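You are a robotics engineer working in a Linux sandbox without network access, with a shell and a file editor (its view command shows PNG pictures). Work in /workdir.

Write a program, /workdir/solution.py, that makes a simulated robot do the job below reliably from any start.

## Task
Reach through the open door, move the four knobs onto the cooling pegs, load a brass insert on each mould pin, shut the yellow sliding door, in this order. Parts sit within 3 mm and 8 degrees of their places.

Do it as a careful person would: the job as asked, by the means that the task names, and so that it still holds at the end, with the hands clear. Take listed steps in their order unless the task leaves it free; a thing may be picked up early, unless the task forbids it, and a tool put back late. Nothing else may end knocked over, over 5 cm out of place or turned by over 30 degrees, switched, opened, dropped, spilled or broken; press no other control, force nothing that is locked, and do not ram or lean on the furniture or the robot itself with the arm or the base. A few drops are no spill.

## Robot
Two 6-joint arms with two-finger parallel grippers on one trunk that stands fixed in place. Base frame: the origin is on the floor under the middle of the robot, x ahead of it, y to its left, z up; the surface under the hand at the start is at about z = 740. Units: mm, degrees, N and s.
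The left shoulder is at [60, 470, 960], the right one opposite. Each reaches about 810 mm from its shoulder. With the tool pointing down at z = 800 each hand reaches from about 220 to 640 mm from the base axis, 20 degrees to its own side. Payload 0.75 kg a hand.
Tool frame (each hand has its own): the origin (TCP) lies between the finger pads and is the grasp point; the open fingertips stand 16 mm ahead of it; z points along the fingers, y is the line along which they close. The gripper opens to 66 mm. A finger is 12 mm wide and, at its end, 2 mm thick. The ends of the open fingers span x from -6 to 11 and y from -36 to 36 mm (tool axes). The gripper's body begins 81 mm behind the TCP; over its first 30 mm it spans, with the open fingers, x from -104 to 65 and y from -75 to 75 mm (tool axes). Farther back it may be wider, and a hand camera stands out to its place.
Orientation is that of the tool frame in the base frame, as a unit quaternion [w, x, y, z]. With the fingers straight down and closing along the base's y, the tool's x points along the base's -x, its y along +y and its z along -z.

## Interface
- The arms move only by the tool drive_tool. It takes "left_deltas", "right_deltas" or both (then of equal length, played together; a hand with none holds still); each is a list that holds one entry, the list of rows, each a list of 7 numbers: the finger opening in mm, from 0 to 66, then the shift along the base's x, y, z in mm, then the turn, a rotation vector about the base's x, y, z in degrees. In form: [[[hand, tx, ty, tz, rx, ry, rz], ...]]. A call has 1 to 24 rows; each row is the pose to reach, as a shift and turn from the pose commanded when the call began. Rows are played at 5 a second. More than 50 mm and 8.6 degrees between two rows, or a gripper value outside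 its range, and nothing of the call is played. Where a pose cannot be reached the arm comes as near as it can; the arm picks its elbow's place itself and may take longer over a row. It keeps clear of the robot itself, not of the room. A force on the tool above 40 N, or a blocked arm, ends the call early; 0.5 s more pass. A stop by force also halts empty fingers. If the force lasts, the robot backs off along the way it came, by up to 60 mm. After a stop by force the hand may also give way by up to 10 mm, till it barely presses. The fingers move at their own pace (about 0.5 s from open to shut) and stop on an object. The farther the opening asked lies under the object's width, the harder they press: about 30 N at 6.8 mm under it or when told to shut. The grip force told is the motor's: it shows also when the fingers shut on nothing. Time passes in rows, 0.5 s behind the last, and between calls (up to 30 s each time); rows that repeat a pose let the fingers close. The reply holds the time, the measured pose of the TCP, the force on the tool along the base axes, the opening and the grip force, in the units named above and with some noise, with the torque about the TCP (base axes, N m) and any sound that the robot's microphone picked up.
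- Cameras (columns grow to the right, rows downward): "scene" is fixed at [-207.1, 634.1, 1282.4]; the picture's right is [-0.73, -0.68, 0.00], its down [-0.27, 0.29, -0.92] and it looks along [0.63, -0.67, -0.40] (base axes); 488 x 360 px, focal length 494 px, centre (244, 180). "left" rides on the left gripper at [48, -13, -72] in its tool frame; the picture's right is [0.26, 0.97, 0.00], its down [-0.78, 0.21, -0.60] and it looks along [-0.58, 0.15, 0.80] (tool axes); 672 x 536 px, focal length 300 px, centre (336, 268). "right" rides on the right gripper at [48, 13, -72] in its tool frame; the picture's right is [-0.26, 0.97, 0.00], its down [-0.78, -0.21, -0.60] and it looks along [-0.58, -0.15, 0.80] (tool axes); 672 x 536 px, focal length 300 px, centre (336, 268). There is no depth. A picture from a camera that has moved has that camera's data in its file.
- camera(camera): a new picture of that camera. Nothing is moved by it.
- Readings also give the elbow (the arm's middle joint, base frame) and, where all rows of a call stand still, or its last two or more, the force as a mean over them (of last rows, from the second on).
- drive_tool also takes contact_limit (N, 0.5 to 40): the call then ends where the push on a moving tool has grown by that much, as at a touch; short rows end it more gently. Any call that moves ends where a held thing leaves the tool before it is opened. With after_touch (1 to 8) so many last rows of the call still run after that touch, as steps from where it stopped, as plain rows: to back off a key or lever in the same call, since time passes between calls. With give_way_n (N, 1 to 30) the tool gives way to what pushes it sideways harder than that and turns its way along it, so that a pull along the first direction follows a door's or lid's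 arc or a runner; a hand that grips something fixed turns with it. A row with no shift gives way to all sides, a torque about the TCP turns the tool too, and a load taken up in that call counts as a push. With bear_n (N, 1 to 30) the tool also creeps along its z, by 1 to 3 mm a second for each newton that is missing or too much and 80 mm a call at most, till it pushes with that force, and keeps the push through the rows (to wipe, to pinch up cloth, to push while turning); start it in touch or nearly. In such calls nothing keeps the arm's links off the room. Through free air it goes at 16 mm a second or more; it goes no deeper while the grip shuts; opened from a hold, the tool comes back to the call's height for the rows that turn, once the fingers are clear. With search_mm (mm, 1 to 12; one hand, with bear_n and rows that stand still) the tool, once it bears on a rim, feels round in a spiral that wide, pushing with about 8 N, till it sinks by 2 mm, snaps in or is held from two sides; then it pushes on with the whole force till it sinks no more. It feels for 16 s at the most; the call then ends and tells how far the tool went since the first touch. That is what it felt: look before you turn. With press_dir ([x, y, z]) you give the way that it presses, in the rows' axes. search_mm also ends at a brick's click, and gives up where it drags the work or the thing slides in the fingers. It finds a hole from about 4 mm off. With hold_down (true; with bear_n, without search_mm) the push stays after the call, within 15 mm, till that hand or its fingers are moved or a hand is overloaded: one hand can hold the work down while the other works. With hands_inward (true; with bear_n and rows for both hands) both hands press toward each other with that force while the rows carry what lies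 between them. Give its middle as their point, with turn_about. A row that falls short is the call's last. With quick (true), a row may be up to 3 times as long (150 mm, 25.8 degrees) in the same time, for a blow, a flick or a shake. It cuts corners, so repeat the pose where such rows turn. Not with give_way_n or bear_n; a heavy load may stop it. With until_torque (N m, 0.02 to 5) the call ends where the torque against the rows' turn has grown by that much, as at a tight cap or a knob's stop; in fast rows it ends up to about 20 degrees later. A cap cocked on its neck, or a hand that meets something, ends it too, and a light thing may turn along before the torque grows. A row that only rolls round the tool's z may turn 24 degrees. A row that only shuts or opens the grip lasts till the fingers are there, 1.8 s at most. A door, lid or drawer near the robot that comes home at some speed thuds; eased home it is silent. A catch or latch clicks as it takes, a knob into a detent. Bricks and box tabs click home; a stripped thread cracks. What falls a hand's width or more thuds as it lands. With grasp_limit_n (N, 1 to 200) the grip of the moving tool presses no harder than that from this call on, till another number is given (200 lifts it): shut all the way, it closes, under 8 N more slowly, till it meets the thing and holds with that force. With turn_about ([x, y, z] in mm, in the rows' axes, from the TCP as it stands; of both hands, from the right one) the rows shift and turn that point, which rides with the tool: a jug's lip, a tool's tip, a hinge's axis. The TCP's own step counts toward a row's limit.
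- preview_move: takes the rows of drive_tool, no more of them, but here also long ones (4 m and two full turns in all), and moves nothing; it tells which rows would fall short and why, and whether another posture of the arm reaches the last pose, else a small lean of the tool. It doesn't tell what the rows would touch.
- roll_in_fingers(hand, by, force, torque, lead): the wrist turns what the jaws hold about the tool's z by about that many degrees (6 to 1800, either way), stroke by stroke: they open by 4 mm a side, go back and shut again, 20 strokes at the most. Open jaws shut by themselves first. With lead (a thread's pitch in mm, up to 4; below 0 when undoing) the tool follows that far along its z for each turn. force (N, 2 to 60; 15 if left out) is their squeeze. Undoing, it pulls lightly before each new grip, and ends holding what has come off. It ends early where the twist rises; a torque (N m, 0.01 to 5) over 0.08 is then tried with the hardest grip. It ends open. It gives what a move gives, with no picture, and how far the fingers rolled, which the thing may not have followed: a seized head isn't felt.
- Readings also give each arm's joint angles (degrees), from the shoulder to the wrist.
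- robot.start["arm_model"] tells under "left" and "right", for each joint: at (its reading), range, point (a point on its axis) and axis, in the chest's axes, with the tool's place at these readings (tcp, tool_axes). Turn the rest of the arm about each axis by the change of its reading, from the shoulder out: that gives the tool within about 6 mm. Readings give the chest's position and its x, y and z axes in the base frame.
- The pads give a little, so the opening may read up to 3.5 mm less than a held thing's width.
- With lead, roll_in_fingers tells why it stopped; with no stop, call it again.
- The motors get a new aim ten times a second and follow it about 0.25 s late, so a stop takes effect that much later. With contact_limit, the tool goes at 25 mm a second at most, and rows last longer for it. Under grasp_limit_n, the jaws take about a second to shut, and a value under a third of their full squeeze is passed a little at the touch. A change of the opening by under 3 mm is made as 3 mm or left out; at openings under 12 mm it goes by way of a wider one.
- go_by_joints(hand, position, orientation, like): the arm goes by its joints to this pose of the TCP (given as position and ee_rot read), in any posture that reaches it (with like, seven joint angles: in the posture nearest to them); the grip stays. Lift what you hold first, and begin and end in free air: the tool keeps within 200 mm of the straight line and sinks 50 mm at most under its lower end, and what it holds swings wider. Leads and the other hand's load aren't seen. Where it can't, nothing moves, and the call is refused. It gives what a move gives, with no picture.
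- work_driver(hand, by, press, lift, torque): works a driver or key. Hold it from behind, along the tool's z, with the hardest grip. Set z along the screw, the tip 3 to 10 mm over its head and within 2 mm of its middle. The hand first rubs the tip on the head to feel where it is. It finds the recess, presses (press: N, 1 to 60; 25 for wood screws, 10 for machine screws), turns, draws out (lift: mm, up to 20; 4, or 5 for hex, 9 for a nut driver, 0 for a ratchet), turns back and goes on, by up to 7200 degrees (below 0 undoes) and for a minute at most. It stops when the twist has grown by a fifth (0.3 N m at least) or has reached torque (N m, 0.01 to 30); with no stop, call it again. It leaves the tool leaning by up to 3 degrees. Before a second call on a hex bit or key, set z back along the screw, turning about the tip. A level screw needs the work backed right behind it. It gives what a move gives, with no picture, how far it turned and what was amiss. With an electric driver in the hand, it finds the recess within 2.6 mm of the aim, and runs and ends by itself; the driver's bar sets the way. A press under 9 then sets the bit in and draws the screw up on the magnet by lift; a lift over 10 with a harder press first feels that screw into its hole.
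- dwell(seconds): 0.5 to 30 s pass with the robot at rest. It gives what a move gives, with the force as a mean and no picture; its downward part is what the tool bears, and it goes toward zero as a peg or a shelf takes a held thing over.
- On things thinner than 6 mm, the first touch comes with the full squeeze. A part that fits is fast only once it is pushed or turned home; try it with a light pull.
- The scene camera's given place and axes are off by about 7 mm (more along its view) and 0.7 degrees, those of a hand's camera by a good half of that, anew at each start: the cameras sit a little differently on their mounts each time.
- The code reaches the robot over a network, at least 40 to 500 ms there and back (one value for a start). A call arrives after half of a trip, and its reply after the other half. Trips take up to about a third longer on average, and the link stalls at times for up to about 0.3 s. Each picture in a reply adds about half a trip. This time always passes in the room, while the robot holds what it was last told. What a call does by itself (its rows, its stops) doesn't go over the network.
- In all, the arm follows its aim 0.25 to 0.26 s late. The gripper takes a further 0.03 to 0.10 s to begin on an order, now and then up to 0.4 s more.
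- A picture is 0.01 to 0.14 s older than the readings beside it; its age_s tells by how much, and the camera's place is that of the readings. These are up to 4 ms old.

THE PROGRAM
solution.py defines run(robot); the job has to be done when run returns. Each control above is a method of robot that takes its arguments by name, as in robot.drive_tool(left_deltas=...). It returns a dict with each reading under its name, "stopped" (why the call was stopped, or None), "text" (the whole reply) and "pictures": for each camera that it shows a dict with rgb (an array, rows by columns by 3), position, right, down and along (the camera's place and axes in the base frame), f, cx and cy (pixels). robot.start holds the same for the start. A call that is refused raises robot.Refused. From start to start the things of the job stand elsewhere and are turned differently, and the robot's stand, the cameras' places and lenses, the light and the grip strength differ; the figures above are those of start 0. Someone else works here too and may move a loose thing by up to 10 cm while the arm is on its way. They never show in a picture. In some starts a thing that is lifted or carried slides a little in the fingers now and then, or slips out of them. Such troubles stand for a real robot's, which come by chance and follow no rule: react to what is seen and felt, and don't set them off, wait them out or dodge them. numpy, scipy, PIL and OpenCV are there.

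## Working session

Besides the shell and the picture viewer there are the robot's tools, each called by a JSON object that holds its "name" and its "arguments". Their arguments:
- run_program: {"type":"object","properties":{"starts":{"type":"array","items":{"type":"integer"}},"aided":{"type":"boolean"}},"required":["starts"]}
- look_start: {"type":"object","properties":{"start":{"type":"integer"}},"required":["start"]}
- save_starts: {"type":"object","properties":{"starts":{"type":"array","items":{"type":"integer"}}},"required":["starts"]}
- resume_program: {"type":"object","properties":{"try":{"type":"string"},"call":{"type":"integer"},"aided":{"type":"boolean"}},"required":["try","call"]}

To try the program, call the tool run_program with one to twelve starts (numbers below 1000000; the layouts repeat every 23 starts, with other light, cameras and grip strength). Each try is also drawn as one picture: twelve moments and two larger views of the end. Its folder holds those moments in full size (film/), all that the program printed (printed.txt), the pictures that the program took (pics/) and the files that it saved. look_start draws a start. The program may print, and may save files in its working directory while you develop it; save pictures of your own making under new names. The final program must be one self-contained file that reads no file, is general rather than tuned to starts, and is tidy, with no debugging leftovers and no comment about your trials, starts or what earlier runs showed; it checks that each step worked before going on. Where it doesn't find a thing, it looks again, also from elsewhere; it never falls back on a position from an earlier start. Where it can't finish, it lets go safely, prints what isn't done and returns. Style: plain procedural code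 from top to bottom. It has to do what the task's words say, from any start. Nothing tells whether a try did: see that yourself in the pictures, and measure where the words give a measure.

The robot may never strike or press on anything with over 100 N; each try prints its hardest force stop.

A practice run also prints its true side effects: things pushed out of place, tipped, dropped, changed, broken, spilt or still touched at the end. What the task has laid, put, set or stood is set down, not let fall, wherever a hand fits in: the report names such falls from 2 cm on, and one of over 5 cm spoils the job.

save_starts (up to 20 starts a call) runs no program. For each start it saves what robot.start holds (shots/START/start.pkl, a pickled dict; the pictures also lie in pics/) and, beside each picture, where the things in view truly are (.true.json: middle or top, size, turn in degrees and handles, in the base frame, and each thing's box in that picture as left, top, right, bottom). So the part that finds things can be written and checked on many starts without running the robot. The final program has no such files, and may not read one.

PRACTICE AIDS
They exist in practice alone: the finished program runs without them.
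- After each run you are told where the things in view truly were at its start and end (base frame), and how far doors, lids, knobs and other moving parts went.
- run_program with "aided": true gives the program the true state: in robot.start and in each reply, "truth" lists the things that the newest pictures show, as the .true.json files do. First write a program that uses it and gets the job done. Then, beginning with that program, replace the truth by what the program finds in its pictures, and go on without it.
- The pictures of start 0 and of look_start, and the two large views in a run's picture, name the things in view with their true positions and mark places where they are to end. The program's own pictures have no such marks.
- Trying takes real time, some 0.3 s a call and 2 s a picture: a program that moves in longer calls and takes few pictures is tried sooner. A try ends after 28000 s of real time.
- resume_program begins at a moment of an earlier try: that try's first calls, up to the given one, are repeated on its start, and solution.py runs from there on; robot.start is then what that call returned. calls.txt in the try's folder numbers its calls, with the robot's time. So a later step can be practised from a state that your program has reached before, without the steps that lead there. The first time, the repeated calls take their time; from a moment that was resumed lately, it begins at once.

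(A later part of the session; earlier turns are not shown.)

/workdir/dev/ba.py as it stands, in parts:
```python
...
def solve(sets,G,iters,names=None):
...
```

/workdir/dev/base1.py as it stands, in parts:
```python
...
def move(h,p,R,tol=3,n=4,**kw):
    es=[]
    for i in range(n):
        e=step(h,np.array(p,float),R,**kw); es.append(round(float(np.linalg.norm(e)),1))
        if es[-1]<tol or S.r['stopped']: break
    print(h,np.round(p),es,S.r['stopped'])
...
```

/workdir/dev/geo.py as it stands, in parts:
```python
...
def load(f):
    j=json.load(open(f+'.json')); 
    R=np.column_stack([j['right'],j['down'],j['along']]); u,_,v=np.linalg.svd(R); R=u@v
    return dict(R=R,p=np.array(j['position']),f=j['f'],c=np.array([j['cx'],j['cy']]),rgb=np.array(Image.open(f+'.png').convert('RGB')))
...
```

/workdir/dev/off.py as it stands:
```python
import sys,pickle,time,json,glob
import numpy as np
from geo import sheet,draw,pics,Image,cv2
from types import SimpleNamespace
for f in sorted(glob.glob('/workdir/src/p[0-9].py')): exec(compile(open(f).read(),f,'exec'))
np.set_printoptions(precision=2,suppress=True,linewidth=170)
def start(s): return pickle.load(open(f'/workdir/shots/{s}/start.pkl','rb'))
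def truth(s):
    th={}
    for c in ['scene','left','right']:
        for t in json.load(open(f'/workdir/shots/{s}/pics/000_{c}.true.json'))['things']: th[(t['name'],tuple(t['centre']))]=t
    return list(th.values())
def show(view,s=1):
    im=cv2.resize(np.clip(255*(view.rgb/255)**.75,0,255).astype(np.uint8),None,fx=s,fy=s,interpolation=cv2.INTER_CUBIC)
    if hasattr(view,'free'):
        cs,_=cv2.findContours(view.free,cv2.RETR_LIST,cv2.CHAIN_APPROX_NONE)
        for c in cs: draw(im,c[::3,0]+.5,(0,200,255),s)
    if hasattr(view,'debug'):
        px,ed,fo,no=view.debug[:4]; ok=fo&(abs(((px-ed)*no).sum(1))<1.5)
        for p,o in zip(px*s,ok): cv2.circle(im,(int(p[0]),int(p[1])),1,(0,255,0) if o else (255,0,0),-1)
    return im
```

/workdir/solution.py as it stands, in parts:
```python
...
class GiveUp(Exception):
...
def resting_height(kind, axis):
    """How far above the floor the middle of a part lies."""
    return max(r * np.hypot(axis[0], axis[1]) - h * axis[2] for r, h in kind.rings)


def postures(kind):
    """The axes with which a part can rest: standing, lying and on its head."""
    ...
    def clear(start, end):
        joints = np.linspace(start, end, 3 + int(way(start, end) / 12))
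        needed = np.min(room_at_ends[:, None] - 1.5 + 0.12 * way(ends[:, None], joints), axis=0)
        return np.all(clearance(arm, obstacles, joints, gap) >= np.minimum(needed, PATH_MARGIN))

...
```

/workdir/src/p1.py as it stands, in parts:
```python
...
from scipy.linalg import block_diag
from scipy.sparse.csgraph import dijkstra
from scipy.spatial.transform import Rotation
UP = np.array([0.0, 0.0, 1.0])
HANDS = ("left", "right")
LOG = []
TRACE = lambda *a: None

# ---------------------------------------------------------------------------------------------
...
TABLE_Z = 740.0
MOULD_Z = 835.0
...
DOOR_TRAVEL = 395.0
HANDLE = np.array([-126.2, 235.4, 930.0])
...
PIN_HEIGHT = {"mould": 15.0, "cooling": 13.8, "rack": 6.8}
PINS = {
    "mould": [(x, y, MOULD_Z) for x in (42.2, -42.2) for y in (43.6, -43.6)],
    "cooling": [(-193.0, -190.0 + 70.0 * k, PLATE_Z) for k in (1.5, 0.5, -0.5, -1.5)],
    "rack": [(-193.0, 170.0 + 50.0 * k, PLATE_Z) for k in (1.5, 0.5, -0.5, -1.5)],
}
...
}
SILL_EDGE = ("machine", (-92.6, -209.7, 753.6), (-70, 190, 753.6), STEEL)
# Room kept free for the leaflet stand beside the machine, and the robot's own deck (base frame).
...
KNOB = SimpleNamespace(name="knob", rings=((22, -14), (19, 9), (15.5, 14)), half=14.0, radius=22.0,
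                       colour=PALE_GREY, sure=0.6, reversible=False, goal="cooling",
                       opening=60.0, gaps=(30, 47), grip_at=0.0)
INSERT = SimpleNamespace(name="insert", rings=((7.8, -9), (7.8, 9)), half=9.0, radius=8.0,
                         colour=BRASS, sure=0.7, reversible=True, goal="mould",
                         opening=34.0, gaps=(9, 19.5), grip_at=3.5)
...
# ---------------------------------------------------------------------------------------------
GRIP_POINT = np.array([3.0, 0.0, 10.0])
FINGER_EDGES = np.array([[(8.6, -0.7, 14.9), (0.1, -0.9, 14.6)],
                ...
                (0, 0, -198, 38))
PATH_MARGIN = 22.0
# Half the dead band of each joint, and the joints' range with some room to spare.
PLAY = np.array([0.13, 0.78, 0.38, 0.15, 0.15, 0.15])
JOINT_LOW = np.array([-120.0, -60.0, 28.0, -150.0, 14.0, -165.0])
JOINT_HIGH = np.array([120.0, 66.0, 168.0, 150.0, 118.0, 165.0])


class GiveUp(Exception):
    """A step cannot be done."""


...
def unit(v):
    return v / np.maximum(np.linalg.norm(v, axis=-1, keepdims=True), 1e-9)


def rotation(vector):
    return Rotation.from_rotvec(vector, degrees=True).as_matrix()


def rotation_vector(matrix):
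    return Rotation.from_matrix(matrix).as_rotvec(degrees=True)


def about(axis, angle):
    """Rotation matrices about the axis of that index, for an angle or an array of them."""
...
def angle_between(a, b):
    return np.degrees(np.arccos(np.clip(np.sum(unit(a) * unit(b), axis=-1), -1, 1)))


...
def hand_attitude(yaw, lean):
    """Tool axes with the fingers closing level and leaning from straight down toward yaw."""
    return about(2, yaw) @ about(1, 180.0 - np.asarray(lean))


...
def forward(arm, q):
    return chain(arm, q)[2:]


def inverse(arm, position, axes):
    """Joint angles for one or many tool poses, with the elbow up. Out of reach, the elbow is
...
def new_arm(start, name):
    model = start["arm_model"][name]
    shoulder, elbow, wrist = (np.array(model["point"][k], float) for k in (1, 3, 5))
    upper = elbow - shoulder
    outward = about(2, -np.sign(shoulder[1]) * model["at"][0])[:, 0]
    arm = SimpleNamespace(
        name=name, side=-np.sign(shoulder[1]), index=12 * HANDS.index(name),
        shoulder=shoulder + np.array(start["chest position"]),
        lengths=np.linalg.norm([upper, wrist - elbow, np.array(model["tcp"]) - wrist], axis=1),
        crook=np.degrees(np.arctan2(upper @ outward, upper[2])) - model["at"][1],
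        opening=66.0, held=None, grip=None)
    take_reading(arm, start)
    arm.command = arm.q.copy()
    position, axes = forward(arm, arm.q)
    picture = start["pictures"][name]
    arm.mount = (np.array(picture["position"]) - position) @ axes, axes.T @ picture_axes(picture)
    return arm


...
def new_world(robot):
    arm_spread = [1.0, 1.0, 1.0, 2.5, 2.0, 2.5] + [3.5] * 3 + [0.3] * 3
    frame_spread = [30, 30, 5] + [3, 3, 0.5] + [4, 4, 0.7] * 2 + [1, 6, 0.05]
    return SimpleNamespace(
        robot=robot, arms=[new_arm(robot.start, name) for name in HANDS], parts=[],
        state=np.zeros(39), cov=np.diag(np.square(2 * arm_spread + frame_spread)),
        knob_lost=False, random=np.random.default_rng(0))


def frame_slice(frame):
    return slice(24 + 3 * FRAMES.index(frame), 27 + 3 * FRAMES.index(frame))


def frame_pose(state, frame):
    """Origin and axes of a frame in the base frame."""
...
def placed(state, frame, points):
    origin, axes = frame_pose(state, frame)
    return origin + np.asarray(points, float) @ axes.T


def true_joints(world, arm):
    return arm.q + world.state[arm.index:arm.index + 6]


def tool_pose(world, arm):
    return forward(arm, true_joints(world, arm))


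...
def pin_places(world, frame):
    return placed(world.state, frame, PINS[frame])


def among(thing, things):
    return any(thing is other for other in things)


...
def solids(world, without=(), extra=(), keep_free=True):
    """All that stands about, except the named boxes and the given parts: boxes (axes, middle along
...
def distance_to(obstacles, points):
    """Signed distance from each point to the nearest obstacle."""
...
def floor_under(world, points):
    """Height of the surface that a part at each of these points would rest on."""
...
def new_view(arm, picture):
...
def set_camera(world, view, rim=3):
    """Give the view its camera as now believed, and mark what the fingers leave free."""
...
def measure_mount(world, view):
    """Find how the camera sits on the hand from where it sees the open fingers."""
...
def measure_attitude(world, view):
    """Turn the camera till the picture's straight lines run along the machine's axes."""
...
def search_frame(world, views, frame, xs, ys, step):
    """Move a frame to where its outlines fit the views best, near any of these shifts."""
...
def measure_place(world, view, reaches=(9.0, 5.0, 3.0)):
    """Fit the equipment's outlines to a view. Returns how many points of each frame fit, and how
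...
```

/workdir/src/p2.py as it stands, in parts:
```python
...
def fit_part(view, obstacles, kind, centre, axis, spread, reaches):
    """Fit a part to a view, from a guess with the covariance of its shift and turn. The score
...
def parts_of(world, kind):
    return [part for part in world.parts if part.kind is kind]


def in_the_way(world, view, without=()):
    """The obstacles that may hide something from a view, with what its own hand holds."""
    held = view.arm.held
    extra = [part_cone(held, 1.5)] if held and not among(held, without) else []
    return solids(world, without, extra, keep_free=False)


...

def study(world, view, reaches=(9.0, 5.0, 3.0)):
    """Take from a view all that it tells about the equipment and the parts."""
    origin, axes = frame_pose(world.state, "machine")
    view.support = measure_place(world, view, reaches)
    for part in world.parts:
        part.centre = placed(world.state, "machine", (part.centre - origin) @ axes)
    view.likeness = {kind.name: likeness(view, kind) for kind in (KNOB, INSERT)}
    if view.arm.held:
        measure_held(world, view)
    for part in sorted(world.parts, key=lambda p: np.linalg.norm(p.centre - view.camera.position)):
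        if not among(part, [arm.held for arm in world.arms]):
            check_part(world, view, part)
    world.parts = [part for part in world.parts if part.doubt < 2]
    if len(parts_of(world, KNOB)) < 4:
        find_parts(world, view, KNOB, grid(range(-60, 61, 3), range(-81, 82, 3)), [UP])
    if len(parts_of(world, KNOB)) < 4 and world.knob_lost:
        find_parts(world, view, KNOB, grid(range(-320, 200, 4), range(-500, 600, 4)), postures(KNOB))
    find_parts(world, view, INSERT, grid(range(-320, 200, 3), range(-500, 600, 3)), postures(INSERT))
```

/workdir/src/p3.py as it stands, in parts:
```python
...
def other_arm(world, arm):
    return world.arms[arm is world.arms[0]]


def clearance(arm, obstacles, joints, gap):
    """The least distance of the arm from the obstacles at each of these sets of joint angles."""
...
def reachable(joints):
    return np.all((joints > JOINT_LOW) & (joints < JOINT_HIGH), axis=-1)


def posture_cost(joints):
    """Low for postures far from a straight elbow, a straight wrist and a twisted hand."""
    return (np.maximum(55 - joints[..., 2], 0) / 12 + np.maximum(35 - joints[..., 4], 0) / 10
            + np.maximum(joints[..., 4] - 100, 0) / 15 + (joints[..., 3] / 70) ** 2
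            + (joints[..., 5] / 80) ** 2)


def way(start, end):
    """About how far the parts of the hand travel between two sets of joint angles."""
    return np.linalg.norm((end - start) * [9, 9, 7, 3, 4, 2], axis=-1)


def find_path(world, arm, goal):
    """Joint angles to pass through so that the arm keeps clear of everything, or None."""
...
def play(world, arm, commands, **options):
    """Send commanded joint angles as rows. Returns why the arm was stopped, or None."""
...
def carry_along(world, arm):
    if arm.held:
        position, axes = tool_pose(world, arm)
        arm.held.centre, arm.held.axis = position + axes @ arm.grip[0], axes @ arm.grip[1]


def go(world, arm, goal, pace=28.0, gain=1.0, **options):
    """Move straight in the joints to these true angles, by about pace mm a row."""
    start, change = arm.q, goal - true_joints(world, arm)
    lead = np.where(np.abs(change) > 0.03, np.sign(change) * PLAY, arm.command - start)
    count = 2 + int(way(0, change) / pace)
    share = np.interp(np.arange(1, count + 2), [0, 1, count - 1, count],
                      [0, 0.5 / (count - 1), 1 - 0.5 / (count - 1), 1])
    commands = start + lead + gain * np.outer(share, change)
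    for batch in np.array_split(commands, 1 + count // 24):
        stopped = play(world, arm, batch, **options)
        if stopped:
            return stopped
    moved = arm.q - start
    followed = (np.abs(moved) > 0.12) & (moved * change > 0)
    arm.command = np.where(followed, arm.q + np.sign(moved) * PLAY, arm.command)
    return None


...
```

```bash
cd /workdir; python3 - <<'E'
s=open('src/p3.py').read()
a=s.index('def go(world')
s=s[:a]+'''def joint_play(arm):
    """Half of each joint's dead band; the shoulder's grows with the load."""
    reach = np.linalg.norm((forward(arm, arm.q)[0] - arm.shoulder)[:2])
    return PLAY + [0, 0.0009 * reach, 0, 0, 0, 0]


def follow(world, arm, changes):
    """Take the joints through these changes, one a row."""
    start, half_play = arm.q, joint_play(arm)
    lead, last, commands = arm.command - start, np.zeros(6), []
    for change in changes:
        turning = np.abs(change - last) > 0.025
        ahead = np.sign(change - last)
        lead = np.where(turning, ahead * np.maximum(half_play, ahead * lead), lead)
        last = np.where(turning, change, last)
        commands.append(start + change + lead)
    for batch in np.array_split(commands + commands[-1:], 1 + len(commands) // 24):
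        stopped = play(world, arm, batch)
        if arm.held and arm.gap < arm.held.kind.gaps[0]:
            raise Setback(f"the {arm.held.kind.name} slipped out of the fingers")
        if stopped:
            raise Setback(f"the {arm.name} arm was stopped: {stopped}")
    free = (np.abs(arm.q - start) > 0.12) & (np.abs(arm.q - start - last) < 0.6 * np.abs(last) + 0.1)
    arm.command = np.where(free, arm.q + np.sign(lead) * half_play, arm.command)


def go(world, arm, goal, pace=28.0):
    """Move straight in the joints to these true angles, by about pace mm a row."""
    change = goal - true_joints(world, arm)
    steps = np.array([0.5] + [1.0] * int(way(0, change) / pace) + [0.5])
    follow(world, arm, np.outer(np.cumsum(steps) / steps.sum(), change))


def nudge(world, arm, shift):
    """Shift the TCP a little, with the wrist's joints left as they are."""
    joints = true_joints(world, arm)
    positions = forward(arm, joints + np.vstack([np.zeros(6), 0.01 * np.eye(6)[:3]]))[0]
    joints[:3] += 0.85 * np.linalg.solve((positions[1:] - positions[0]).T / 0.01, shift)
    go(world, arm, joints, pace=4.0)


def glide(world, arm, position, axes, pace=7.0):
    """Move the TCP straight to a pose nearby, by about pace mm a row."""
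    start, start_axes = tool_pose(world, arm)
    turn = rotation_vector(axes @ start_axes.T)
    count = 2 + int((np.linalg.norm(position - start) + 3 * np.linalg.norm(turn)) / pace)
    share = np.linspace(0, 1, count + 1)[1:, None]
    joints = inverse(arm, start + share * (position - start), rotation(share * turn) @ start_axes)
    if not np.all((joints > JOINT_LOW - 7) & (joints < JOINT_HIGH + 7)):
        raise Setback(f"the {arm.name} arm does not reach")
    follow(world, arm, joints - true_joints(world, arm))


def relax(world, arm):
    """Take back whatever the command leads the joints by, so that the hand no longer presses."""
    play(world, arm, np.linspace(arm.command, arm.q, 5)[1:])


def set_fingers(world, arm, opening):
    arm.opening = opening
    play(world, arm, [arm.command] * 3)


def travel(world, arm, position, axes):
    """Go to a pose on a free path, with the other arm out of the way."""
    idle = other_arm(world, arm)
    if not idle.parked:
        park(world, idle)
    arm.parked = False
    take_path(world, arm, inverse(arm, position, axes))


def take_path(world, arm, goal):
    path = find_path(world, arm, goal)
    if path is None:
        raise Setback(f"the {arm.name} arm finds no free path")
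    for joints in path:
        go(world, arm, joints)


def park(world, arm):
    position = arm.shoulder + [150, 60 * arm.side, 20]
    take_path(world, arm, inverse(arm, position, hand_attitude(20 * arm.side, 0)))
    arm.parked = True


def look(world, arm):
    view = new_view(arm, world.robot.camera(camera=arm.name)["pictures"][arm.name])
    arm.q = view.q
    carry_along(world, arm)
    study(world, view)
    SEEN(world, view)
    return view
'''
open('src/p3.py','w').write(s)
s=open('src/p1.py').read()
s=s.replace("PLAY = np.array([0.13, 0.78, 0.38, 0.15, 0.15, 0.15])","PLAY = np.array([0.14, 0.28, 0.32, 0.15, 0.15, 0.15])")
s=s.replace('''class GiveUp(Exception):
    """A step cannot be done."""
''','''class Setback(Exception):
    """A step did not work and has to be tried again."""


class GiveUp(Exception):
    """A step cannot be done."""
''')
s=s.replace("opening=66.0, held=None, grip=None)","opening=66.0, held=None, grip=None, parked=False)")
s=s.replace("TRACE = lambda *a: None\n","TRACE = SEEN = lambda *a: None\n")
s=s.replace("GRIP_POINT = np.array([3.0, 0.0, 10.0])","GRIP_POINT = np.array([3.5, 0.0, 11.0])")
s=s.replace("opening=60.0, gaps","opening=58.0, gaps")
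s=s.replace("knob_lost=False, random","knob_lost=False, setbacks=0, random")
s=s.replace("from scipy.sparse.csgraph","from scipy.optimize import linear_sum_assignment\nfrom scipy.sparse.csgraph")
s=s.replace("PATH_MARGIN = 22.0\n",'''PATH_MARGIN = 22.0
HOVER = 38.0
# The attitudes of the hand to choose from.
YAWS = np.arange(-180.0, 180.0, 15.0)
LEANS = np.arange(-50.0, 81.0, 5.0)
''')
open('src/p1.py','w').write(s)
s=open('src/p2.py').read()
s=s.replace('''def study(''','''def measure_held(world, view):
    """Measure how the held part sits between the fingers; it may have slid or turned."""
    arm, part = view.arm, view.arm.held
    position, axes = view.camera.tool
    centre, axis = position + axes @ arm.grip[0], axes @ arm.grip[1]
    obstacles, turn = in_the_way(world, view, (part, "pins")), block_diag(axes, axes)

    def fit_from(shift, tilt, spread, reaches):
        return fit_part(view, obstacles, part.kind, centre + axes @ shift,
                        rotation(tilt * axes[:, 1]) @ axis,
                        turn @ np.diag(np.square(spread)) @ turn.T, reaches)

    fit = fit_from(np.zeros(3), 0, (1.0, 0.7, 1.0, 1.0, 2.0, 1.0), (1.5, 1.0, 0.7))
    LOG.append(("held", view, centre, fit))
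    vars(part).update(vars(fit), view=view)
    arm.grip = (fit.centre - position) @ axes, fit.axis @ axes


def study(''')
open('src/p2.py','w').write(s)
E
cat > src/p4.py <<'E'


# ---------------------------------------------------------------------------------------------
# Choosing what to do next
# ---------------------------------------------------------------------------------------------
def attitude_costs(world, arm, obstacles, point, gap, yaws=YAWS, leans=LEANS):
    """What it costs to bring the fingers down on a point, for each yaw and lean."""
    attitudes = hand_attitude(yaws[:, None], leans)
    costs = pose_costs(world, arm, obstacles, point - attitudes @ GRIP_POINT, attitudes, gap)
    return costs + ((leans - 12) / 25) ** 2


def pose_costs(world, arm, obstacles, positions, attitudes, gap, rises=(4.0, 18.0, HOVER + 8)):
    """What it costs to come down to each of these poses: infinite where the arm doesn't reach or
    has no room. After setbacks the costs vary by chance, so that other ways are tried."""
    joints = np.array([inverse(arm, positions + rise * UP, attitudes) for rise in rises])
    good = reachable(joints).all(0)
    room = np.full(good.shape, np.inf)
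    for level in joints:
        if good.any():
            room[good] = np.minimum(room[good], clearance(arm, obstacles, level[good], gap))
            good &= room > 2.5
    costs = posture_cost(joints[0]) + (np.maximum(7 - room, 0) / 1.5) ** 2
    costs += 0.7 * min(world.setbacks, 4) * world.random.random(costs.shape)
    return np.where(good, costs, np.inf)


def stand_costs(world, arm, kind, foot, without=()):
    """The least cost, for each lean, of holding a part that stands at this foot."""
    point = foot + UP * (kind.half + kind.grip_at)
    return attitude_costs(world, arm, solids(world, without), point, kind.opening).min(0)


def standing(part):
    return part.axis[2] > 0.9


def grip_point(part, top):
    """Where the fingers take a part of which this end is to be the top."""
    return part.centre + part.kind.grip_at * top + (0.0 if abs(top[2]) > 0.9 else 1.5) * UP


def grips(world, arm, part):
    """The ways to take a part: cost, attitude, the end that is to be the top, and the index of
    the lean with which the hand then sets it down. A knob on its head is first laid down."""
    obstacles, ways = solids(world, [part]), []
    if abs(part.axis[2]) > 0.9:
        choices = [(part.axis, YAWS, turn) for turn in ((0,) if standing(part) else (-85, 85))]
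    else:
        heading = np.degrees(np.arctan2(part.axis[1], part.axis[0]))
        tilt = 5 * round(angle_between(part.axis, UP) / 5)
        choices = [(end * part.axis, np.array([heading + 90 - 90 * side]), end * side * tilt)
                   for end in ((1, -1) if part.kind.reversible else (1,)) for side in (1, -1)]
    for top, yaws, turn in choices:
        costs = attitude_costs(world, arm, obstacles, grip_point(part, top), part.kind.opening, yaws)
        ways += [(column.min(), hand_attitude(yaws[column.argmin()], lean), top,
                  int(np.searchsorted(LEANS, lean + turn)))
                 for lean, column in zip(LEANS, costs.T)
                 if np.isfinite(column.min()) and LEANS[0] <= lean + turn <= LEANS[-1]]
    return ways


def seated_on(world, part):
    """The index of the pin that a part sits on as it should, or None."""
    offsets = part.centre - UP * part.kind.half - pin_places(world, part.kind.goal)
    index = int(np.argmin(np.linalg.norm(offsets, axis=1)))
    return index if standing(part) and np.linalg.norm(offsets[index]) < 5.5 else None


def loose_parts(world, kind):
    return [part for part in parts_of(world, kind) if seated_on(world, part) is None]


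def parts_near(world, kind, foot, gap):
    """The parts that leave less than this gap to one of a kind that stands at this foot."""
    return [part for part in world.parts if not among(part, [arm.held for arm in world.arms])
            and np.linalg.norm((part.centre - foot)[:2]) < part.kind.radius + kind.radius + gap]


def open_pins(world, kind):
    return [index for index, foot in enumerate(pin_places(world, kind.goal))
            if not parts_near(world, kind, foot, 5)]


def free_spots(world, kind):
    """Places on the table (machine frame) where a part can be set down for a while."""
    spots = [(-130.0, y, TABLE_Z) for y in (-200, -150, -100, -50, 0, 50, 100, 150)]
    spots += [(-170.0, 10.0, TABLE_Z), (-205.0, 10.0, TABLE_Z)]
    return [spot for spot in spots
            if not parts_near(world, kind, placed(world.state, "machine", spot), 24)]


def direct_job(world, kind):
    """The next part that one arm can take straight to a pin, when all are shared out best."""
    parts, pins = loose_parts(world, kind), open_pins(world, kind)
    jobs = [[(np.inf,)] * len(pins) for _ in parts]
    for arm in world.arms:
        stands = [stand_costs(world, arm, kind, pin_places(world, kind.goal)[pin]) for pin in pins]
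        for row, part in zip(jobs, parts):
            for cost, attitude, top, lean in grips(world, arm, part) if part.axis[2] > -0.9 else ():
                for k, pin in enumerate(pins):
                    total = cost + stands[k][lean] + 0.3 * arm.parked
                    if total < row[k][0]:
                        row[k] = (total, arm, part, attitude, top, (kind.goal, PINS[kind.goal][pin]))
    costs = np.array([[min(job[0], 40) for job in row] for row in jobs]).reshape(len(parts), len(pins))
    return min((jobs[i][k] for i, k in zip(*linear_sum_assignment(costs))),
               key=lambda job: job[0], default=(np.inf,))


def staging_job(world, parts):
    """The best way to set one of these parts down on a free spot, upright and within reach of an
    arm that can take it on to a pin."""
    best = (np.inf,)
    for kind in (kind for kind in (KNOB, INSERT) if any(part.kind is kind for part in parts)):
        ways = [(arm, part, *grip) for arm in world.arms for part in parts if part.kind is kind
                for grip in grips(world, arm, part)]
        feet = pin_places(world, kind.goal)[open_pins(world, kind) or slice(None)]
        onward = {arm.name: np.min([stand_costs(world, arm, kind, foot, world.parts)
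                                    for foot in feet], axis=0) for arm in world.arms}
        for spot in free_spots(world, kind):
            foot = placed(world.state, "machine", spot)
            stands = {arm.name: stand_costs(world, arm, kind, foot) for arm in world.arms}
            later = min(30, *(np.min(stands[name] + onward[name]) for name in HANDS))
            for arm, part, cost, attitude, top, lean in ways:
                total = cost + stands[arm.name][lean] + later
                if total < best[0]:
                    best = (total, arm, part, attitude, top, ("machine", spot))
    return best


def next_job(world, kind):
    """Arm, part, attitude, the part's top and its target (frame and foot) for the next move."""
    loose = loose_parts(world, kind)
    blocking = [part for foot in pin_places(world, kind.goal)
                for part in parts_near(world, kind, foot, 8) if part.kind is not kind]
    job = staging_job(world, blocking)
    if not np.isfinite(job[0]):
        job = direct_job(world, kind)
    if job[0] > DEAR:
        awkward = [part for part in loose if job[0] == np.inf or part is job[2]]
        job = min(job, staging_job(world, awkward), key=lambda option: option[0])
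    if not np.isfinite(job[0]):
        raise Setback(f"no {kind.name} can be reached")
    return job[1:]
E
sed -i 's/^HOVER = 38.0$/HOVER = 38.0\nDEAR = 10.0/' src/p1.py
cd dev; cat > t23.py <<'E'
from off import *
def true_world(s):
    w=new_world(SimpleNamespace(start=start(s))); th=truth(s); d=[t for t in th if 'door' in t['name']][0]['centre']; w.state[24:26]=d[0]+81,d[1]-383.4
    for t in th:
        if 'door' in t['name']: continue
        ax=UP
        if 45<t.get('tilt',0)<135: ax=np.array(t.get('axis',about(2,t.get('turn',0))[:,0]),float)
        w.parts.append(SimpleNamespace(kind=KNOB if 'knob' in t['name'] else INSERT,axis=ax,centre=np.array(t['centre'],float),t=t))
    return w
def yl(a): return round(np.degrees(np.arctan2(-a[0,1],a[1,1]))),round(np.degrees(np.arctan2(-a[2,0],-a[2,2])))
if __name__=='__main__':
  for s in range(int(sys.argv[1]),int(sys.argv[2])):
    w=true_world(s); t=time.time(); print('==',s,w.state[24:26],len(w.parts),[p.t for p in w.parts if p.t.get('tilt')])
    for kind in (KNOB,INSERT):
        for i in range(10):
            if not loose_parts(w,kind): break
            try: arm,part,att,top,(fr,foot)=next_job(w,kind)
            except Setback as e: print('   FAIL',e,[p.centre for p in loose_parts(w,kind)]); break
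            c=direct_job(w,kind)[0]
            print('  ',part.kind.name,arm.name,part.centre-[*w.state[24:26],0],yl(att),'->',fr,foot[:2],round(c,1))
            part.centre=placed(w.state,fr,foot)+UP*part.kind.half; part.axis=UP
    print(round(time.time()-t))
E
python3 t23.py 0 6
```

```text
== 0 [475.  -10.4] 8 [{'name': 'brass insert', 'centre': [363.0, 145.0, 747.0], 'size': [16.0, 16.0, 18.0], 'yaw': -91.0, 'tilt': 90, 'foot_top_z': [737.0, 758.0], 'box': [560, 100, 578, 119]}]
   insert left [-207.   -76.6  761. ] (-60, 10) -> machine (-170.0, 10.0) 1.5
   knob left [-19.   21.4 849. ] (-45, 15) -> cooling (-193.0, -85.0) 0.1
   knob left [ 42.   43.4 849. ] (-15, 30) -> cooling (-193.0, -155.0) 1.9
   knob right [-42.  -43.6 849. ] (45, 10) -> cooling (-193.0, -225.0) 2.0
   knob right [ 42.  -43.6 849. ] (30, 20) -> cooling (-193.0, -295.0) 3.4
   insert right [-170.   10.  749.] (60, 10) -> mould (-42.2, -43.6) 0.0
   insert right [-88.   64.4 763. ] (15, 25) -> mould (42.2, -43.6) 1.3
   insert left [-197.   323.4  749. ] (-30, 5) -> mould (-42.2, 43.6) 1.9
   insert left [-112.   155.4  747. ] (180, -40) -> mould (42.2, 43.6) 10.9
11
== 1 [475.   89.6] 8 []
   knob left [-42.   44.4 849. ] (-45, 10) -> cooling (-193.0, -85.0) 0.0
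   knob left [ 42.   44.4 849. ] (-30, 10) -> cooling (-193.0, -155.0) 0.0
   knob left [ 42.  -42.6 849. ] (-45, 25) -> cooling (-193.0, -225.0) 0.6
   knob right [-36.  -17.6 849. ] (60, 25) -> cooling (-193.0, -295.0) 4.2
   insert left [-193.   126.4  761. ] (-60, 5) -> mould (42.2, 43.6) 0.7
   insert left [-204.   217.4  761. ] (-30, -5) -> mould (-42.2, 43.6) 0.9
   insert left [-156.   199.4  749. ] (15, 35) -> mould (-42.2, -43.6) 8.0
   insert left [-125.   284.4  749. ] (-45, 35) -> mould (42.2, -43.6) 10.2
10
== 2 [475.   39.6] 8 [{'name': 'brass insert', 'centre': [358.0, 244.0, 747.0], 'size': [16.0, 16.0, 18.0], 'yaw': 89.0, 'tilt': 90, 'foot_top_z': [737.0, 758.0], 'box': [642, 0, 671, 30]}]
   knob left [ 42.   44.4 849. ] (-30, 15) -> cooling (-193.0, -85.0) 0.1
   knob left [-42.   44.4 849. ] (-45, 20) -> cooling (-193.0, -155.0) 0.2
   knob left [ 22.  -19.6 849. ] (-60, 35) -> cooling (-193.0, -225.0) 2.6
   knob right [-42.  -42.6 849. ] (45, 20) -> cooling (-193.0, -295.0) 2.7
   insert left [-81.   86.4 763. ] (0, 20) -> mould (-42.2, -43.6) 2.0
   insert left [-160.   291.4  749. ] (30, 25) -> mould (42.2, 43.6) 4.7
   insert left [-107.   287.4  749. ] (-180, -45) -> machine (-130.0, 100) 15.1
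   insert left [-130.  100.  749.] (-45, 5) -> mould (-42.2, 43.6) 0.2
   FAIL no insert can be reached [array([358., 244., 747.])]
10
== 3 [ 475.  -110.4] 9 []
   knob right [-29.   21.4 849. ] (75, 0) -> cooling (-193.0, -85.0) 0.6
   knob right [-42.  -43.6 849. ] (45, 0) -> cooling (-193.0, -155.0) 0.6
   knob right [ 42.  -43.6 849. ] (30, 10) -> cooling (-193.0, -225.0) 2.4
   knob right [ 42.   43.4 849. ] (45, 20) -> cooling (-193.0, -295.0) 4.8
   insert right [-149.   114.4  749. ] (60, 10) -> mould (-42.2, 43.6) 0.0
   insert right [-199.   -19.6  749. ] (60, 5) -> mould (42.2, -43.6) 0.2
   insert right [-148.   197.4  749. ] (30, 35) -> mould (42.2, 43.6) 4.0
   FAIL no insert can be reached [array([374.,  75., 749.]), array([ 494., -571.,  873.])]
11
== 4 [ 525.  -110.4] 8 []
   knob right [-42.  -42.6 849. ] (30, 0) -> cooling (-193.0, -155.0) 0.5
   knob right [ 42.  -42.6 849. ] (30, 10) -> cooling (-193.0, -85.0) 1.2
   knob right [-16.   39.4 849. ] (45, 15) -> cooling (-193.0, -225.0) 2.3
   knob right [ 42.   44.4 849. ] (45, 20) -> cooling (-193.0, -295.0) 5.4
   insert right [-137.   -35.6  749. ] (45, 10) -> mould (-42.2, -43.6) 0.0
   insert right [-217.   193.4  761. ] (60, 15) -> mould (42.2, -43.6) 0.0
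   insert right [-119.   146.4  749. ] (30, 25) -> mould (42.2, 43.6) 1.2
   insert left [-220.   326.4  749. ] (30, 30) -> mould (-42.2, 43.6) 5.5
7
== 5 [ 525.  -110.4] 7 [{'name': 'brass insert', 'centre': [363.0, -13.0, 747.0], 'size': [16.0, 16.0, 18.0], 'yaw': -90.0, 'tilt': 90, 'foot_top_z': [737.0, 758.0], 'box': [485, 104, 498, 122]}]
   knob right [-42.  -42.6 849. ] (30, 0) -> cooling (-193.0, -155.0) 0.5
   knob right [-42.   44.4 849. ] (45, 10) -> cooling (-193.0, -85.0) 0.7
   knob right [ 42.  -42.6 849. ] (30, 15) -> cooling (-193.0, -225.0) 2.3
   knob right [ 24.   25.4 849. ] (45, 20) -> cooling (-193.0, -295.0) 4.1
   insert right [-200.    39.4  749. ] (90, 15) -> mould (42.2, -43.6) 0.5
   insert left [-215.   318.4  749. ] (30, 30) -> mould (-42.2, 43.6) 5.4
   insert right [-162.    97.4  747. ] (180, -15) -> mould (-42.2, -43.6) 15.6
7
```

```bash
cd /workdir; cat > src/p5.py <<'E'


# ---------------------------------------------------------------------------------------------
# Looking round
# ---------------------------------------------------------------------------------------------
def inspect(world, spot, arms=None):
    """Take a picture of a point (base frame) from about 200 mm, with the arm that best can."""
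    attitudes = hand_attitude(YAWS[:, None], np.arange(-10.0, 41.0, 10.0)).reshape(-1, 3, 3)
    positions = spot - attitudes @ [24.0, 0.0, 135.0]
    choices = []
    for arm in arms or world.arms:
        if arm.held is None:
            costs = pose_costs(world, arm, solids(world), positions, attitudes, 130.0, (-15.0, 0.0))
            eyes = positions + attitudes @ arm.mount[0]
            costs += ((angle_between(eyes - spot, UP) - 22) / 15) ** 2 + 0.7 * arm.parked
            hidden = distance_to(solids(world, world.parts, keep_free=False),
                                 np.linspace(spot + 25 * UP, eyes, 25)).min(0) < 3
            costs[hidden] = np.inf
            choices.append((costs.min(), arm, int(costs.argmin())))
    cost, arm, index = min(choices, key=lambda choice: choice[0])
    if not np.isfinite(cost):
        return None
    arm.opening = 66.0
    travel(world, arm, positions[index], attitudes[index])
    return look(world, arm)


def well_supported(view, frame):
    fitting, shown = view.support[frame]
    return fitting >= 40 and fitting > 0.55 * shown


def find_machine(world):
    """Find the cameras' mounts and the machine, moving the hands back if it doesn't show."""
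    pictures = world.robot.start["pictures"]
    prior = world.cov.copy()
    for attempt in range(4):
        views = [new_view(arm, pictures[arm.name]) for arm in world.arms]
        world.state, world.cov = np.zeros(len(prior)), prior.copy()
        mounted = [measure_mount(world, view) for view in views]
        for view in views:
            measure_attitude(world, view)
        for view in views:
            set_camera(world, view)
        search_frame(world, views, "machine", np.arange(400, 601, 50), np.arange(-250, 251, 50), 50)
        for view in views:
            measure_place(world, view, (14.0, 9.0, 5.0, 3.0))
        for view in views:
            study(world, view)
            SEEN(world, view)
        if all(mounted) and all(well_supported(view, "machine") for view in views):
            return
        world.parts = []
        for arm in world.arms:
            position = np.array([250.0, -arm.side * (150 + 30 * attempt), 1060.0 - 20 * attempt])
            axes = hand_attitude(arm.side * 15 * attempt, -8 + 4 * attempt)
            go(world, arm, inverse(arm, position, axes))
        pictures = {name: world.robot.camera(camera=name)["pictures"][name] for name in HANDS}
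    raise GiveUp("the machine was not found")


def search(world, kind):
    """Look from place after place till four parts of a kind are known."""
    spots = [(-160, y, TABLE_Z) for y in (0, 200, -200, 380, -380)]
    spots += [(-10, y, 780) for y in (145, -145)] + [(110, 0, 835), (-270, 150, 740), (-270, -150, 740)]
    spots.insert(0 if kind is KNOB else 3, (0, 0, MOULD_Z))
    spots = list(placed(world.state, "machine", spots))
    if world.lost_at is not None:
        spots.insert(0, np.append(world.lost_at[:2], floor_under(world, world.lost_at)))
    for spot in spots:
        inspect(world, spot)
        if len(parts_of(world, kind)) >= 4:
            world.lost_at = None
            return
        world.knob_lost |= kind is KNOB
    raise Setback(f"only {len(parts_of(world, kind))} {kind.name}s were found")


# ---------------------------------------------------------------------------------------------
# Taking a part and setting it down
# ---------------------------------------------------------------------------------------------
def grip_miss(world, arm, part, top):
    position, axes = tool_pose(world, arm)
    return grip_point(part, top) - position - axes @ GRIP_POINT


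def pick(world, arm, part, attitude, top):
    kind, planned, axis = part.kind, part.centre, part.axis
    arm.opening = kind.opening
    travel(world, arm, grip_point(part, top) - attitude @ GRIP_POINT + HOVER * UP, attitude)
    view = look(world, arm)
    if part.view is not view:
        world.parts = [other for other in world.parts if other is not part]
        world.lost_at = planned
        raise Setback(f"the {kind.name} is not where it was")
    sense = np.sign(part.axis @ axis) if kind.reversible else 1.0
    if np.linalg.norm(part.centre - planned) > 6 or angle_between(sense * part.axis, axis) > 12:
        raise Setback(f"the {kind.name} lies otherwise than it seemed")
    if abs(axis[2]) < 0.9:
        turn = np.degrees(np.cross(axis, sense * part.axis)[2])
        attitude, top = about(2, turn) @ attitude, about(2, turn) @ top
    glide(world, arm, grip_point(part, top) - attitude @ GRIP_POINT + 18 * UP, attitude)
    for _ in range(12):
        miss = grip_miss(world, arm, part, top)
        aside = np.linalg.norm(miss[:2])
        if aside < 1.3 and abs(miss[2]) < 1.6:
            break
        nudge(world, arm, np.append(miss[:2], max(miss[2], -7.0 if aside < 3.5 else -1.0)))
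    NOTE("at grip", miss)
    if np.linalg.norm(miss) > 4:
        raise Setback(f"the fingers do not get round the {kind.name}")
    look(world, arm)
    position, axes = tool_pose(world, arm)
    set_fingers(world, arm, 2 * kind.radius + 5)
    set_fingers(world, arm, 0.0)
    NOTE("gap", arm.gap, (part.centre - position) @ axes)
    if not kind.gaps[0] < arm.gap < kind.gaps[1]:
        raise Setback(f"the fingers missed the {kind.name}")
    arm.held = part
    arm.grip = (part.centre - position) @ axes * [1, 0, 1], unit(top @ axes * [1, 0, 1])
    carry_along(world, arm)
    glide(world, arm, position + HOVER * UP, axes)
    look(world, arm)


def held_foot(part):
    """The point on the floor that the held part would rest over if it were let go as it is."""
    if standing(part):
        return part.centre - part.axis * part.kind.half
    return part.centre - UP * resting_height(part.kind, part.axis)


def upright_turn(part):
    """The least rotation that stands a part upright, or lays a knob on its side that isn't near."""
    goal = UP
    if part.axis[2] < -0.7:
        goal = postures(part.kind)[1]
        goal = about(2, np.degrees(np.arctan2(part.axis[1], part.axis[0]))) @ goal
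    return rotation(unit(np.cross(part.axis, goal)) * angle_between(part.axis, goal))


def put_attitude(world, arm, foot):
    """The cheapest attitude with which the held part can be set down at a foot, and its cost."""
    part, (_, axes) = arm.held, tool_pose(world, arm)
    attitudes = about(2, YAWS) @ upright_turn(part) @ axes
    height = resting_height(part.kind, attitudes[0] @ arm.grip[1])
    positions = foot + UP * height - attitudes @ arm.grip[0]
    empty = SimpleNamespace(**{**vars(arm), "held": None})
    costs = pose_costs(world, empty, solids(world), positions, attitudes, arm.gap + RELEASE)
    return costs.min(), attitudes[costs.argmin()]


def choose_target(world, arm, wanted):
    """The wanted target if the held part can still go there, else another pin or a free spot."""
    kind = arm.held.kind
    pins = [(kind.goal, PINS[kind.goal][k]) for k in open_pins(world, kind)]
    spots = [("machine", spot) for spot in free_spots(world, kind)]
    targets = spots + (pins if kind is world.turn_of and arm.held.axis[2] > -0.7 else [])
    choices = []
    for target in targets:
        cost, attitude = put_attitude(world, arm, placed(world.state, *target))
        choices.append((cost + (0 if target == wanted else 6 if target in pins else 25), target, attitude))
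    cost, target, attitude = min(choices, key=lambda choice: choice[0], default=(np.inf, None, None))
    if not np.isfinite(cost):
        raise Setback(f"there is no place for the {kind.name}")
    return target, attitude


def lower(world, arm, target, pin):
    """Lower the held part over a pin of this height. Returns how far above the floor it stops."""
    stalls, lined_up = 0, 0
    for _ in range(40):
        miss = placed(world.state, *target) - held_foot(arm.held)
        height, aside = -miss[2], np.linalg.norm(miss[:2])
        NOTE("lower", miss, stalls)
        if height < 1.0 or stalls >= (2 if height < 4 else 5):
            break
        drop = min(4.0, height + 1)
        if height < pin - 4:
            miss[:2] = 0
        elif height > pin + 5:
            drop = min(8.0, height - pin - 3)
        elif aside > 0.9 + 0.1 * lined_up and height > pin + 0.5:
            drop, lined_up = height - pin - 3, lined_up + 1
        nudge(world, arm, np.append(miss[:2], -drop))
        sunk = height + (placed(world.state, *target) - held_foot(arm.held))[2]
        stalls = stalls + 1 if drop >= 2 and sunk < 0.8 else 0
    return height


def put(world, arm, wanted):
    part = arm.held
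    target, attitude = choose_target(world, arm, wanted)
    pin = PIN_HEIGHT.get(target[0], 0.0)

    def above(axes, height):
        rest = resting_height(part.kind, axes @ arm.grip[1])
        return placed(world.state, *target) + UP * (rest + height) - axes @ arm.grip[0]

    travel(world, arm, above(attitude, HOVER + 6), attitude)
    look(world, arm)
    if parts_near(world, part.kind, placed(world.state, *target), 3):
        raise Setback(f"something is in the {part.kind.name}'s place")
    for attempt in range(4):
        attitude = upright_turn(part) @ tool_pose(world, arm)[1] if standing(part) else attitude
        glide(world, arm, above(attitude, pin + 13), attitude)
        look(world, arm)
        height = lower(world, arm, target, pin)
        relax(world, arm)
        if height < 5:
            break
    else:
        raise Setback(f"the {part.kind.name} does not go down")
    let_go(world, arm)
    view = look(world, arm)
    if part.view is not view:
        part.doubt += 1
        raise Setback(f"the {part.kind.name} is not where it was put")


def let_go(world, arm):
    arm.held.distance, arm.held = np.inf, None
    set_fingers(world, arm, min(arm.gap + RELEASE, 66.0))
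    position, axes = tool_pose(world, arm)
    glide(world, arm, position + HOVER * UP, axes)


def recover(world):
    """After a setback: note what was dropped, and bring the working hand up into free air."""
    world.setbacks += 1
    for arm in world.arms:
        if arm.parked:
            continue
        relax(world, arm)
        if arm.held and arm.gap < arm.held.kind.gaps[0]:
            world.parts = [part for part in world.parts if part is not arm.held]
            world.knob_lost |= arm.held.kind is KNOB
            world.lost_at, arm.held = arm.held.centre, None
        if arm.held is None:
            set_fingers(world, arm, max(arm.opening, min(max(arm.gap + RELEASE, 34.0), 66.0)))
        position, axes = tool_pose(world, arm)
        room = clearance(arm, solids(world), true_joints(world, arm)[None], arm.gap)[0]
        if room < 10:
            try:
                glide(world, arm, position + 30 * UP, axes)
            except Setback:
                relax(world, arm)


def move_parts(world, kind):
    """Bring the four parts of a kind onto their pins, and see that they are there."""
    world.turn_of, world.setbacks, target, confirmed = kind, 0, None, False
    for _ in range(60):
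        try:
            holding = [arm for arm in world.arms if arm.held]
            seated = {seated_on(world, part) for part in parts_of(world, kind)} - {None}
            if holding:
                put(world, holding[0], target)
                world.setbacks = max(world.setbacks - 1, 0)
            elif len(seated) == 4 and confirmed:
                return
            elif len(seated) == 4:
                confirmed = confirm(world, kind)
            elif len(parts_of(world, kind)) < 4 and not loose_parts(world, kind):
                search(world, kind)
            else:
                confirmed = False
                arm, part, attitude, top, target = next_job(world, kind)
                NOTE("job", arm.name, part.kind.name, part.centre, part.axis, target)
                pick(world, arm, part, attitude, top)
        except Setback as trouble:
            print(f"Setback: {trouble}.")
            recover(world)
            if world.setbacks > 14:
                break
    raise GiveUp(f"not all {kind.name}s are on their pins")


def confirm(world, kind):
    """Look at the parts of a kind once more; True if each shows on its pin."""
    for part in parts_of(world, kind):
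        part.view, part.distance = None, np.inf
    inspect(world, pin_places(world, kind.goal).mean(0))
    for part in parts_of(world, kind):
        if part.view is None:
            inspect(world, part.centre)
    return len({seated_on(world, part) for part in parts_of(world, kind) if part.view} - {None}) == 4


# ---------------------------------------------------------------------------------------------
# The door
# ---------------------------------------------------------------------------------------------
def door_gap(world):
    return DOOR_TRAVEL + world.state[frame_slice("door")][1]


def handle_pose(world, axes, slid=0.0):
    """Where the TCP is when it holds the handle and the door has gone on by so much."""
    along = -frame_pose(world.state, "door")[1][:, 1]
    return placed(world.state, "door", HANDLE) + np.multiply.outer(slid, along) - axes @ HANDLE_GRIP


def door_job(world):
    """The arm and attitude that can slide the door farthest, and how far that is."""
    slides = np.linspace(0, door_gap(world) + 25, 14)
    moving, fixed = solids(world, DOOR_BOXES[1:2]), solids(world, DOOR_BOXES)
    best = (np.inf,)
    for arm, yaw, lean in product(world.arms, np.arange(-70, 71, 10), np.arange(30, 81, 10)):
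        axes = hand_attitude(yaw, lean)
        joints = inverse(arm, handle_pose(world, axes, slides), axes)
        before = inverse(arm, handle_pose(world, axes) - np.outer([0, 30, 60], axes[:, 2]), axes)
        if reachable(before).all() and clearance(arm, moving, before, 50.0).min() > 7:
            good = reachable(joints) & (clearance(arm, fixed, joints, 50.0) > 15)
            count = int(np.cumprod(good).sum())
            cost = (posture_cost(joints[:max(count, 1)]).max() + (yaw / 45) ** 2
                    + 8 * (count < len(slides)) + (len(slides) - count)
                    + 0.7 * world.setbacks * world.random.random())
            if count > 2 and cost < best[0]:
                best = (cost, arm, axes, slides[count - 1])
    if not np.isfinite(best[0]):
        raise Setback("the door's handle cannot be reached")
    return best[1:]


def slide_door(world):
    arm, axes, reach = door_job(world)
    NOTE("door", arm.name, axes[:, 2], reach, door_gap(world))
    arm.opening = 50.0
    travel(world, arm, handle_pose(world, axes) - 60 * axes[:, 2], axes)
    look(world, arm)
    glide(world, arm, handle_pose(world, axes) - 25 * axes[:, 2], axes)
    glide(world, arm, handle_pose(world, axes), axes)
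    for _ in range(2):
        nudge(world, arm, handle_pose(world, axes) - tool_pose(world, arm)[0])
    try:
        set_fingers(world, arm, 0.0)
        NOTE("handle gap", arm.gap)
        if not 5 < arm.gap < 15:
            raise Setback("the fingers missed the handle")
        index, stalls = frame_slice("door").start + 1, 0
        goal = max(door_gap(world) - reach + 10, -15.0)
        for _ in range(40):
            left = door_gap(world) - goal
            if left < 3 or stalls >= 4 or arm.gap < 5:
                break
            step = min(door_gap(world) - 25, left, 110.0) if door_gap(world) > 35 else min(5.0, left)
            before = tool_pose(world, arm)[0]
            glide(world, arm, handle_pose(world, axes, step), axes, pace=8.0 if step > 5 else 2.0)
            gone = (tool_pose(world, arm)[0] - before) @ frame_pose(world.state, "door")[1][:, 1]
            world.state[index] += gone
            stalls = stalls + 1 if gone > -1.5 else 0
            NOTE("slide", step, gone, door_gap(world), arm.force, arm.gap)
    finally:
        world.cov[frame_slice("door"), frame_slice("door")] += np.diag([0.0, 8.0 ** 2, 0.0])
        relax(world, arm)
        set_fingers(world, arm, 50.0)
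        position, axes = tool_pose(world, arm)
        glide(world, arm, position - 60 * axes[:, 2], axes)


def measure_door(world):
    """Look at the door's leading edge; True if it was seen well."""
    edge = placed(world.state, "door", (-120.0, 195.6, 760.0))
    view = inspect(world, edge)
    return view is not None and well_supported(view, "door")


def shut_door(world):
    world.setbacks = 0
    for _ in range(8):
        try:
            slide_door(world)
            seen = measure_door(world)
            NOTE("door seen", seen, door_gap(world))
            if seen and door_gap(world) < 3:
                return
        except Setback as trouble:
            print(f"Setback: {trouble}.")
            recover(world)
    raise GiveUp("the door is not shut")


def run(robot):
    world = new_world(robot)
    try:
        find_machine(world)
        move_parts(world, KNOB)
        move_parts(world, INSERT)
        shut_door(world)
        for arm in world.arms:
            park(world, arm)
        print("Done.")
    except GiveUp as trouble:
        print(f"Not done: {trouble}.")
E
python3 - <<'E'
s=open('/workdir/src/p1.py').read()
s=s.replace("TRACE = SEEN = lambda","NOTE = TRACE = SEEN = lambda")
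s=s.replace("DEAR = 10.0\n","DEAR = 10.0\nRELEASE = 14.0\nHANDLE_GRIP = np.array([3.0, 0.0, 5.0])\n")
s=s.replace("SILL_EDGE = (",'DOOR_BOXES = ("door", "handle", "handle foot", "handle head")\nSILL_EDGE = (')
s=s.replace("knob_lost=False, setbacks=0, random","turn_of=KNOB, knob_lost=False, lost_at=None, setbacks=0, random")
open('/workdir/src/p1.py','w').write(s)
E
cat > dev/dbg.py <<'E'


import pickle, time, traceback
DBG = dict(views=[], steps=[], notes=[], t0=time.time(), calls=0, truth=None)
np.set_printoptions(precision=1, suppress=True, linewidth=170)
def NOTE(*a):
    print(f"[{DBG['calls']}]", *[round(float(x), 1) if isinstance(x, (float, np.floating)) else x for x in a])
def TRACE(world, arm, before, reply):
    DBG['steps'].append((DBG['calls'], arm.name, before, arm.q.copy(), arm.command.copy(), arm.gap, arm.force, reply['stopped'], reply['time_s']))
    extra = [l for l in reply['text'].split('\n') if not l.startswith(('left', 'right', 'time_s', 'chest'))]
    if extra: print(f"[{DBG['calls']}]   ", ' | '.join(extra)[:300])
def SEEN(world, view):
    fits = [(w, f.kind.name, g, f.centre, f.axis, f.score, f.shown, f.debug) for w, v, g, f in LOG]; LOG.clear()
    DBG['views'].append(dict(call=DBG['calls'], arm=view.arm.name, q=view.q, gap=view.gap, f=view.f, centre=view.centre, jpg=cv2.imencode('.png', view.raw)[1],
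        state=world.state.copy(), cov=world.cov.copy(), debug=view.debug[:4], support=view.support, fits=fits, truth=DBG['truth'],
        parts=[(p.kind.name, p.centre.copy(), p.axis.copy(), among(p, [a.held for a in world.arms])) for p in world.parts], grip=view.arm.grip if view.arm.held else None))
    h = [f for f in fits if f[0] == 'held']
    print(f"[{DBG['calls']}] view {len(DBG['views'])-1} {view.arm.name}", ' '.join(f'{a}/{b}' for a, b in view.support.values()), 'K%d I%d' % (len(parts_of(world, KNOB)), len(parts_of(world, INSERT))),
          *(('held', view.arm.grip[0], np.round(np.degrees(np.arctan2(view.arm.grip[1][0], -view.arm.grip[1][2])), 1), np.round(np.degrees(view.arm.grip[1][1]), 1), 'score %.2f shown %.2f' % h[-1][5:7]) if h and view.arm.held else ()))
_new_view, _run = new_view, run
def new_view(arm, picture):
    v = _new_view(arm, picture); v.raw = np.asarray(picture['rgb'])[..., :3].astype(np.uint8); return v
class Counting:
    def __init__(s, r): s.r = r; s.start = r.start; s.Refused = r.Refused
    def __getattr__(s, n):
        def f(**k):
            r = getattr(s.r, n)(**k); DBG['calls'] += 1
            if n == 'camera': DBG['truth'] = r.get('truth')
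            return r
        return f
def run(robot):
    DBG['start'] = robot.start
    try: _run(Counting(robot))
    except Exception: traceback.print_exc(); print(traceback.format_exc())
    print('real', round(time.time() - DBG['t0']), 'cpu', round(time.process_time()))
    pickle.dump(DBG, open('dbg.pkl', 'wb'))
E
cat > build.sh <<'E'
#!/bin/bash
cd /workdir; cat src/p[0-9].py dev/dbg.py > solution.py; python3 -m py_compile solution.py
E
chmod +x build.sh; ./build.sh
```

```text
(no output)
```

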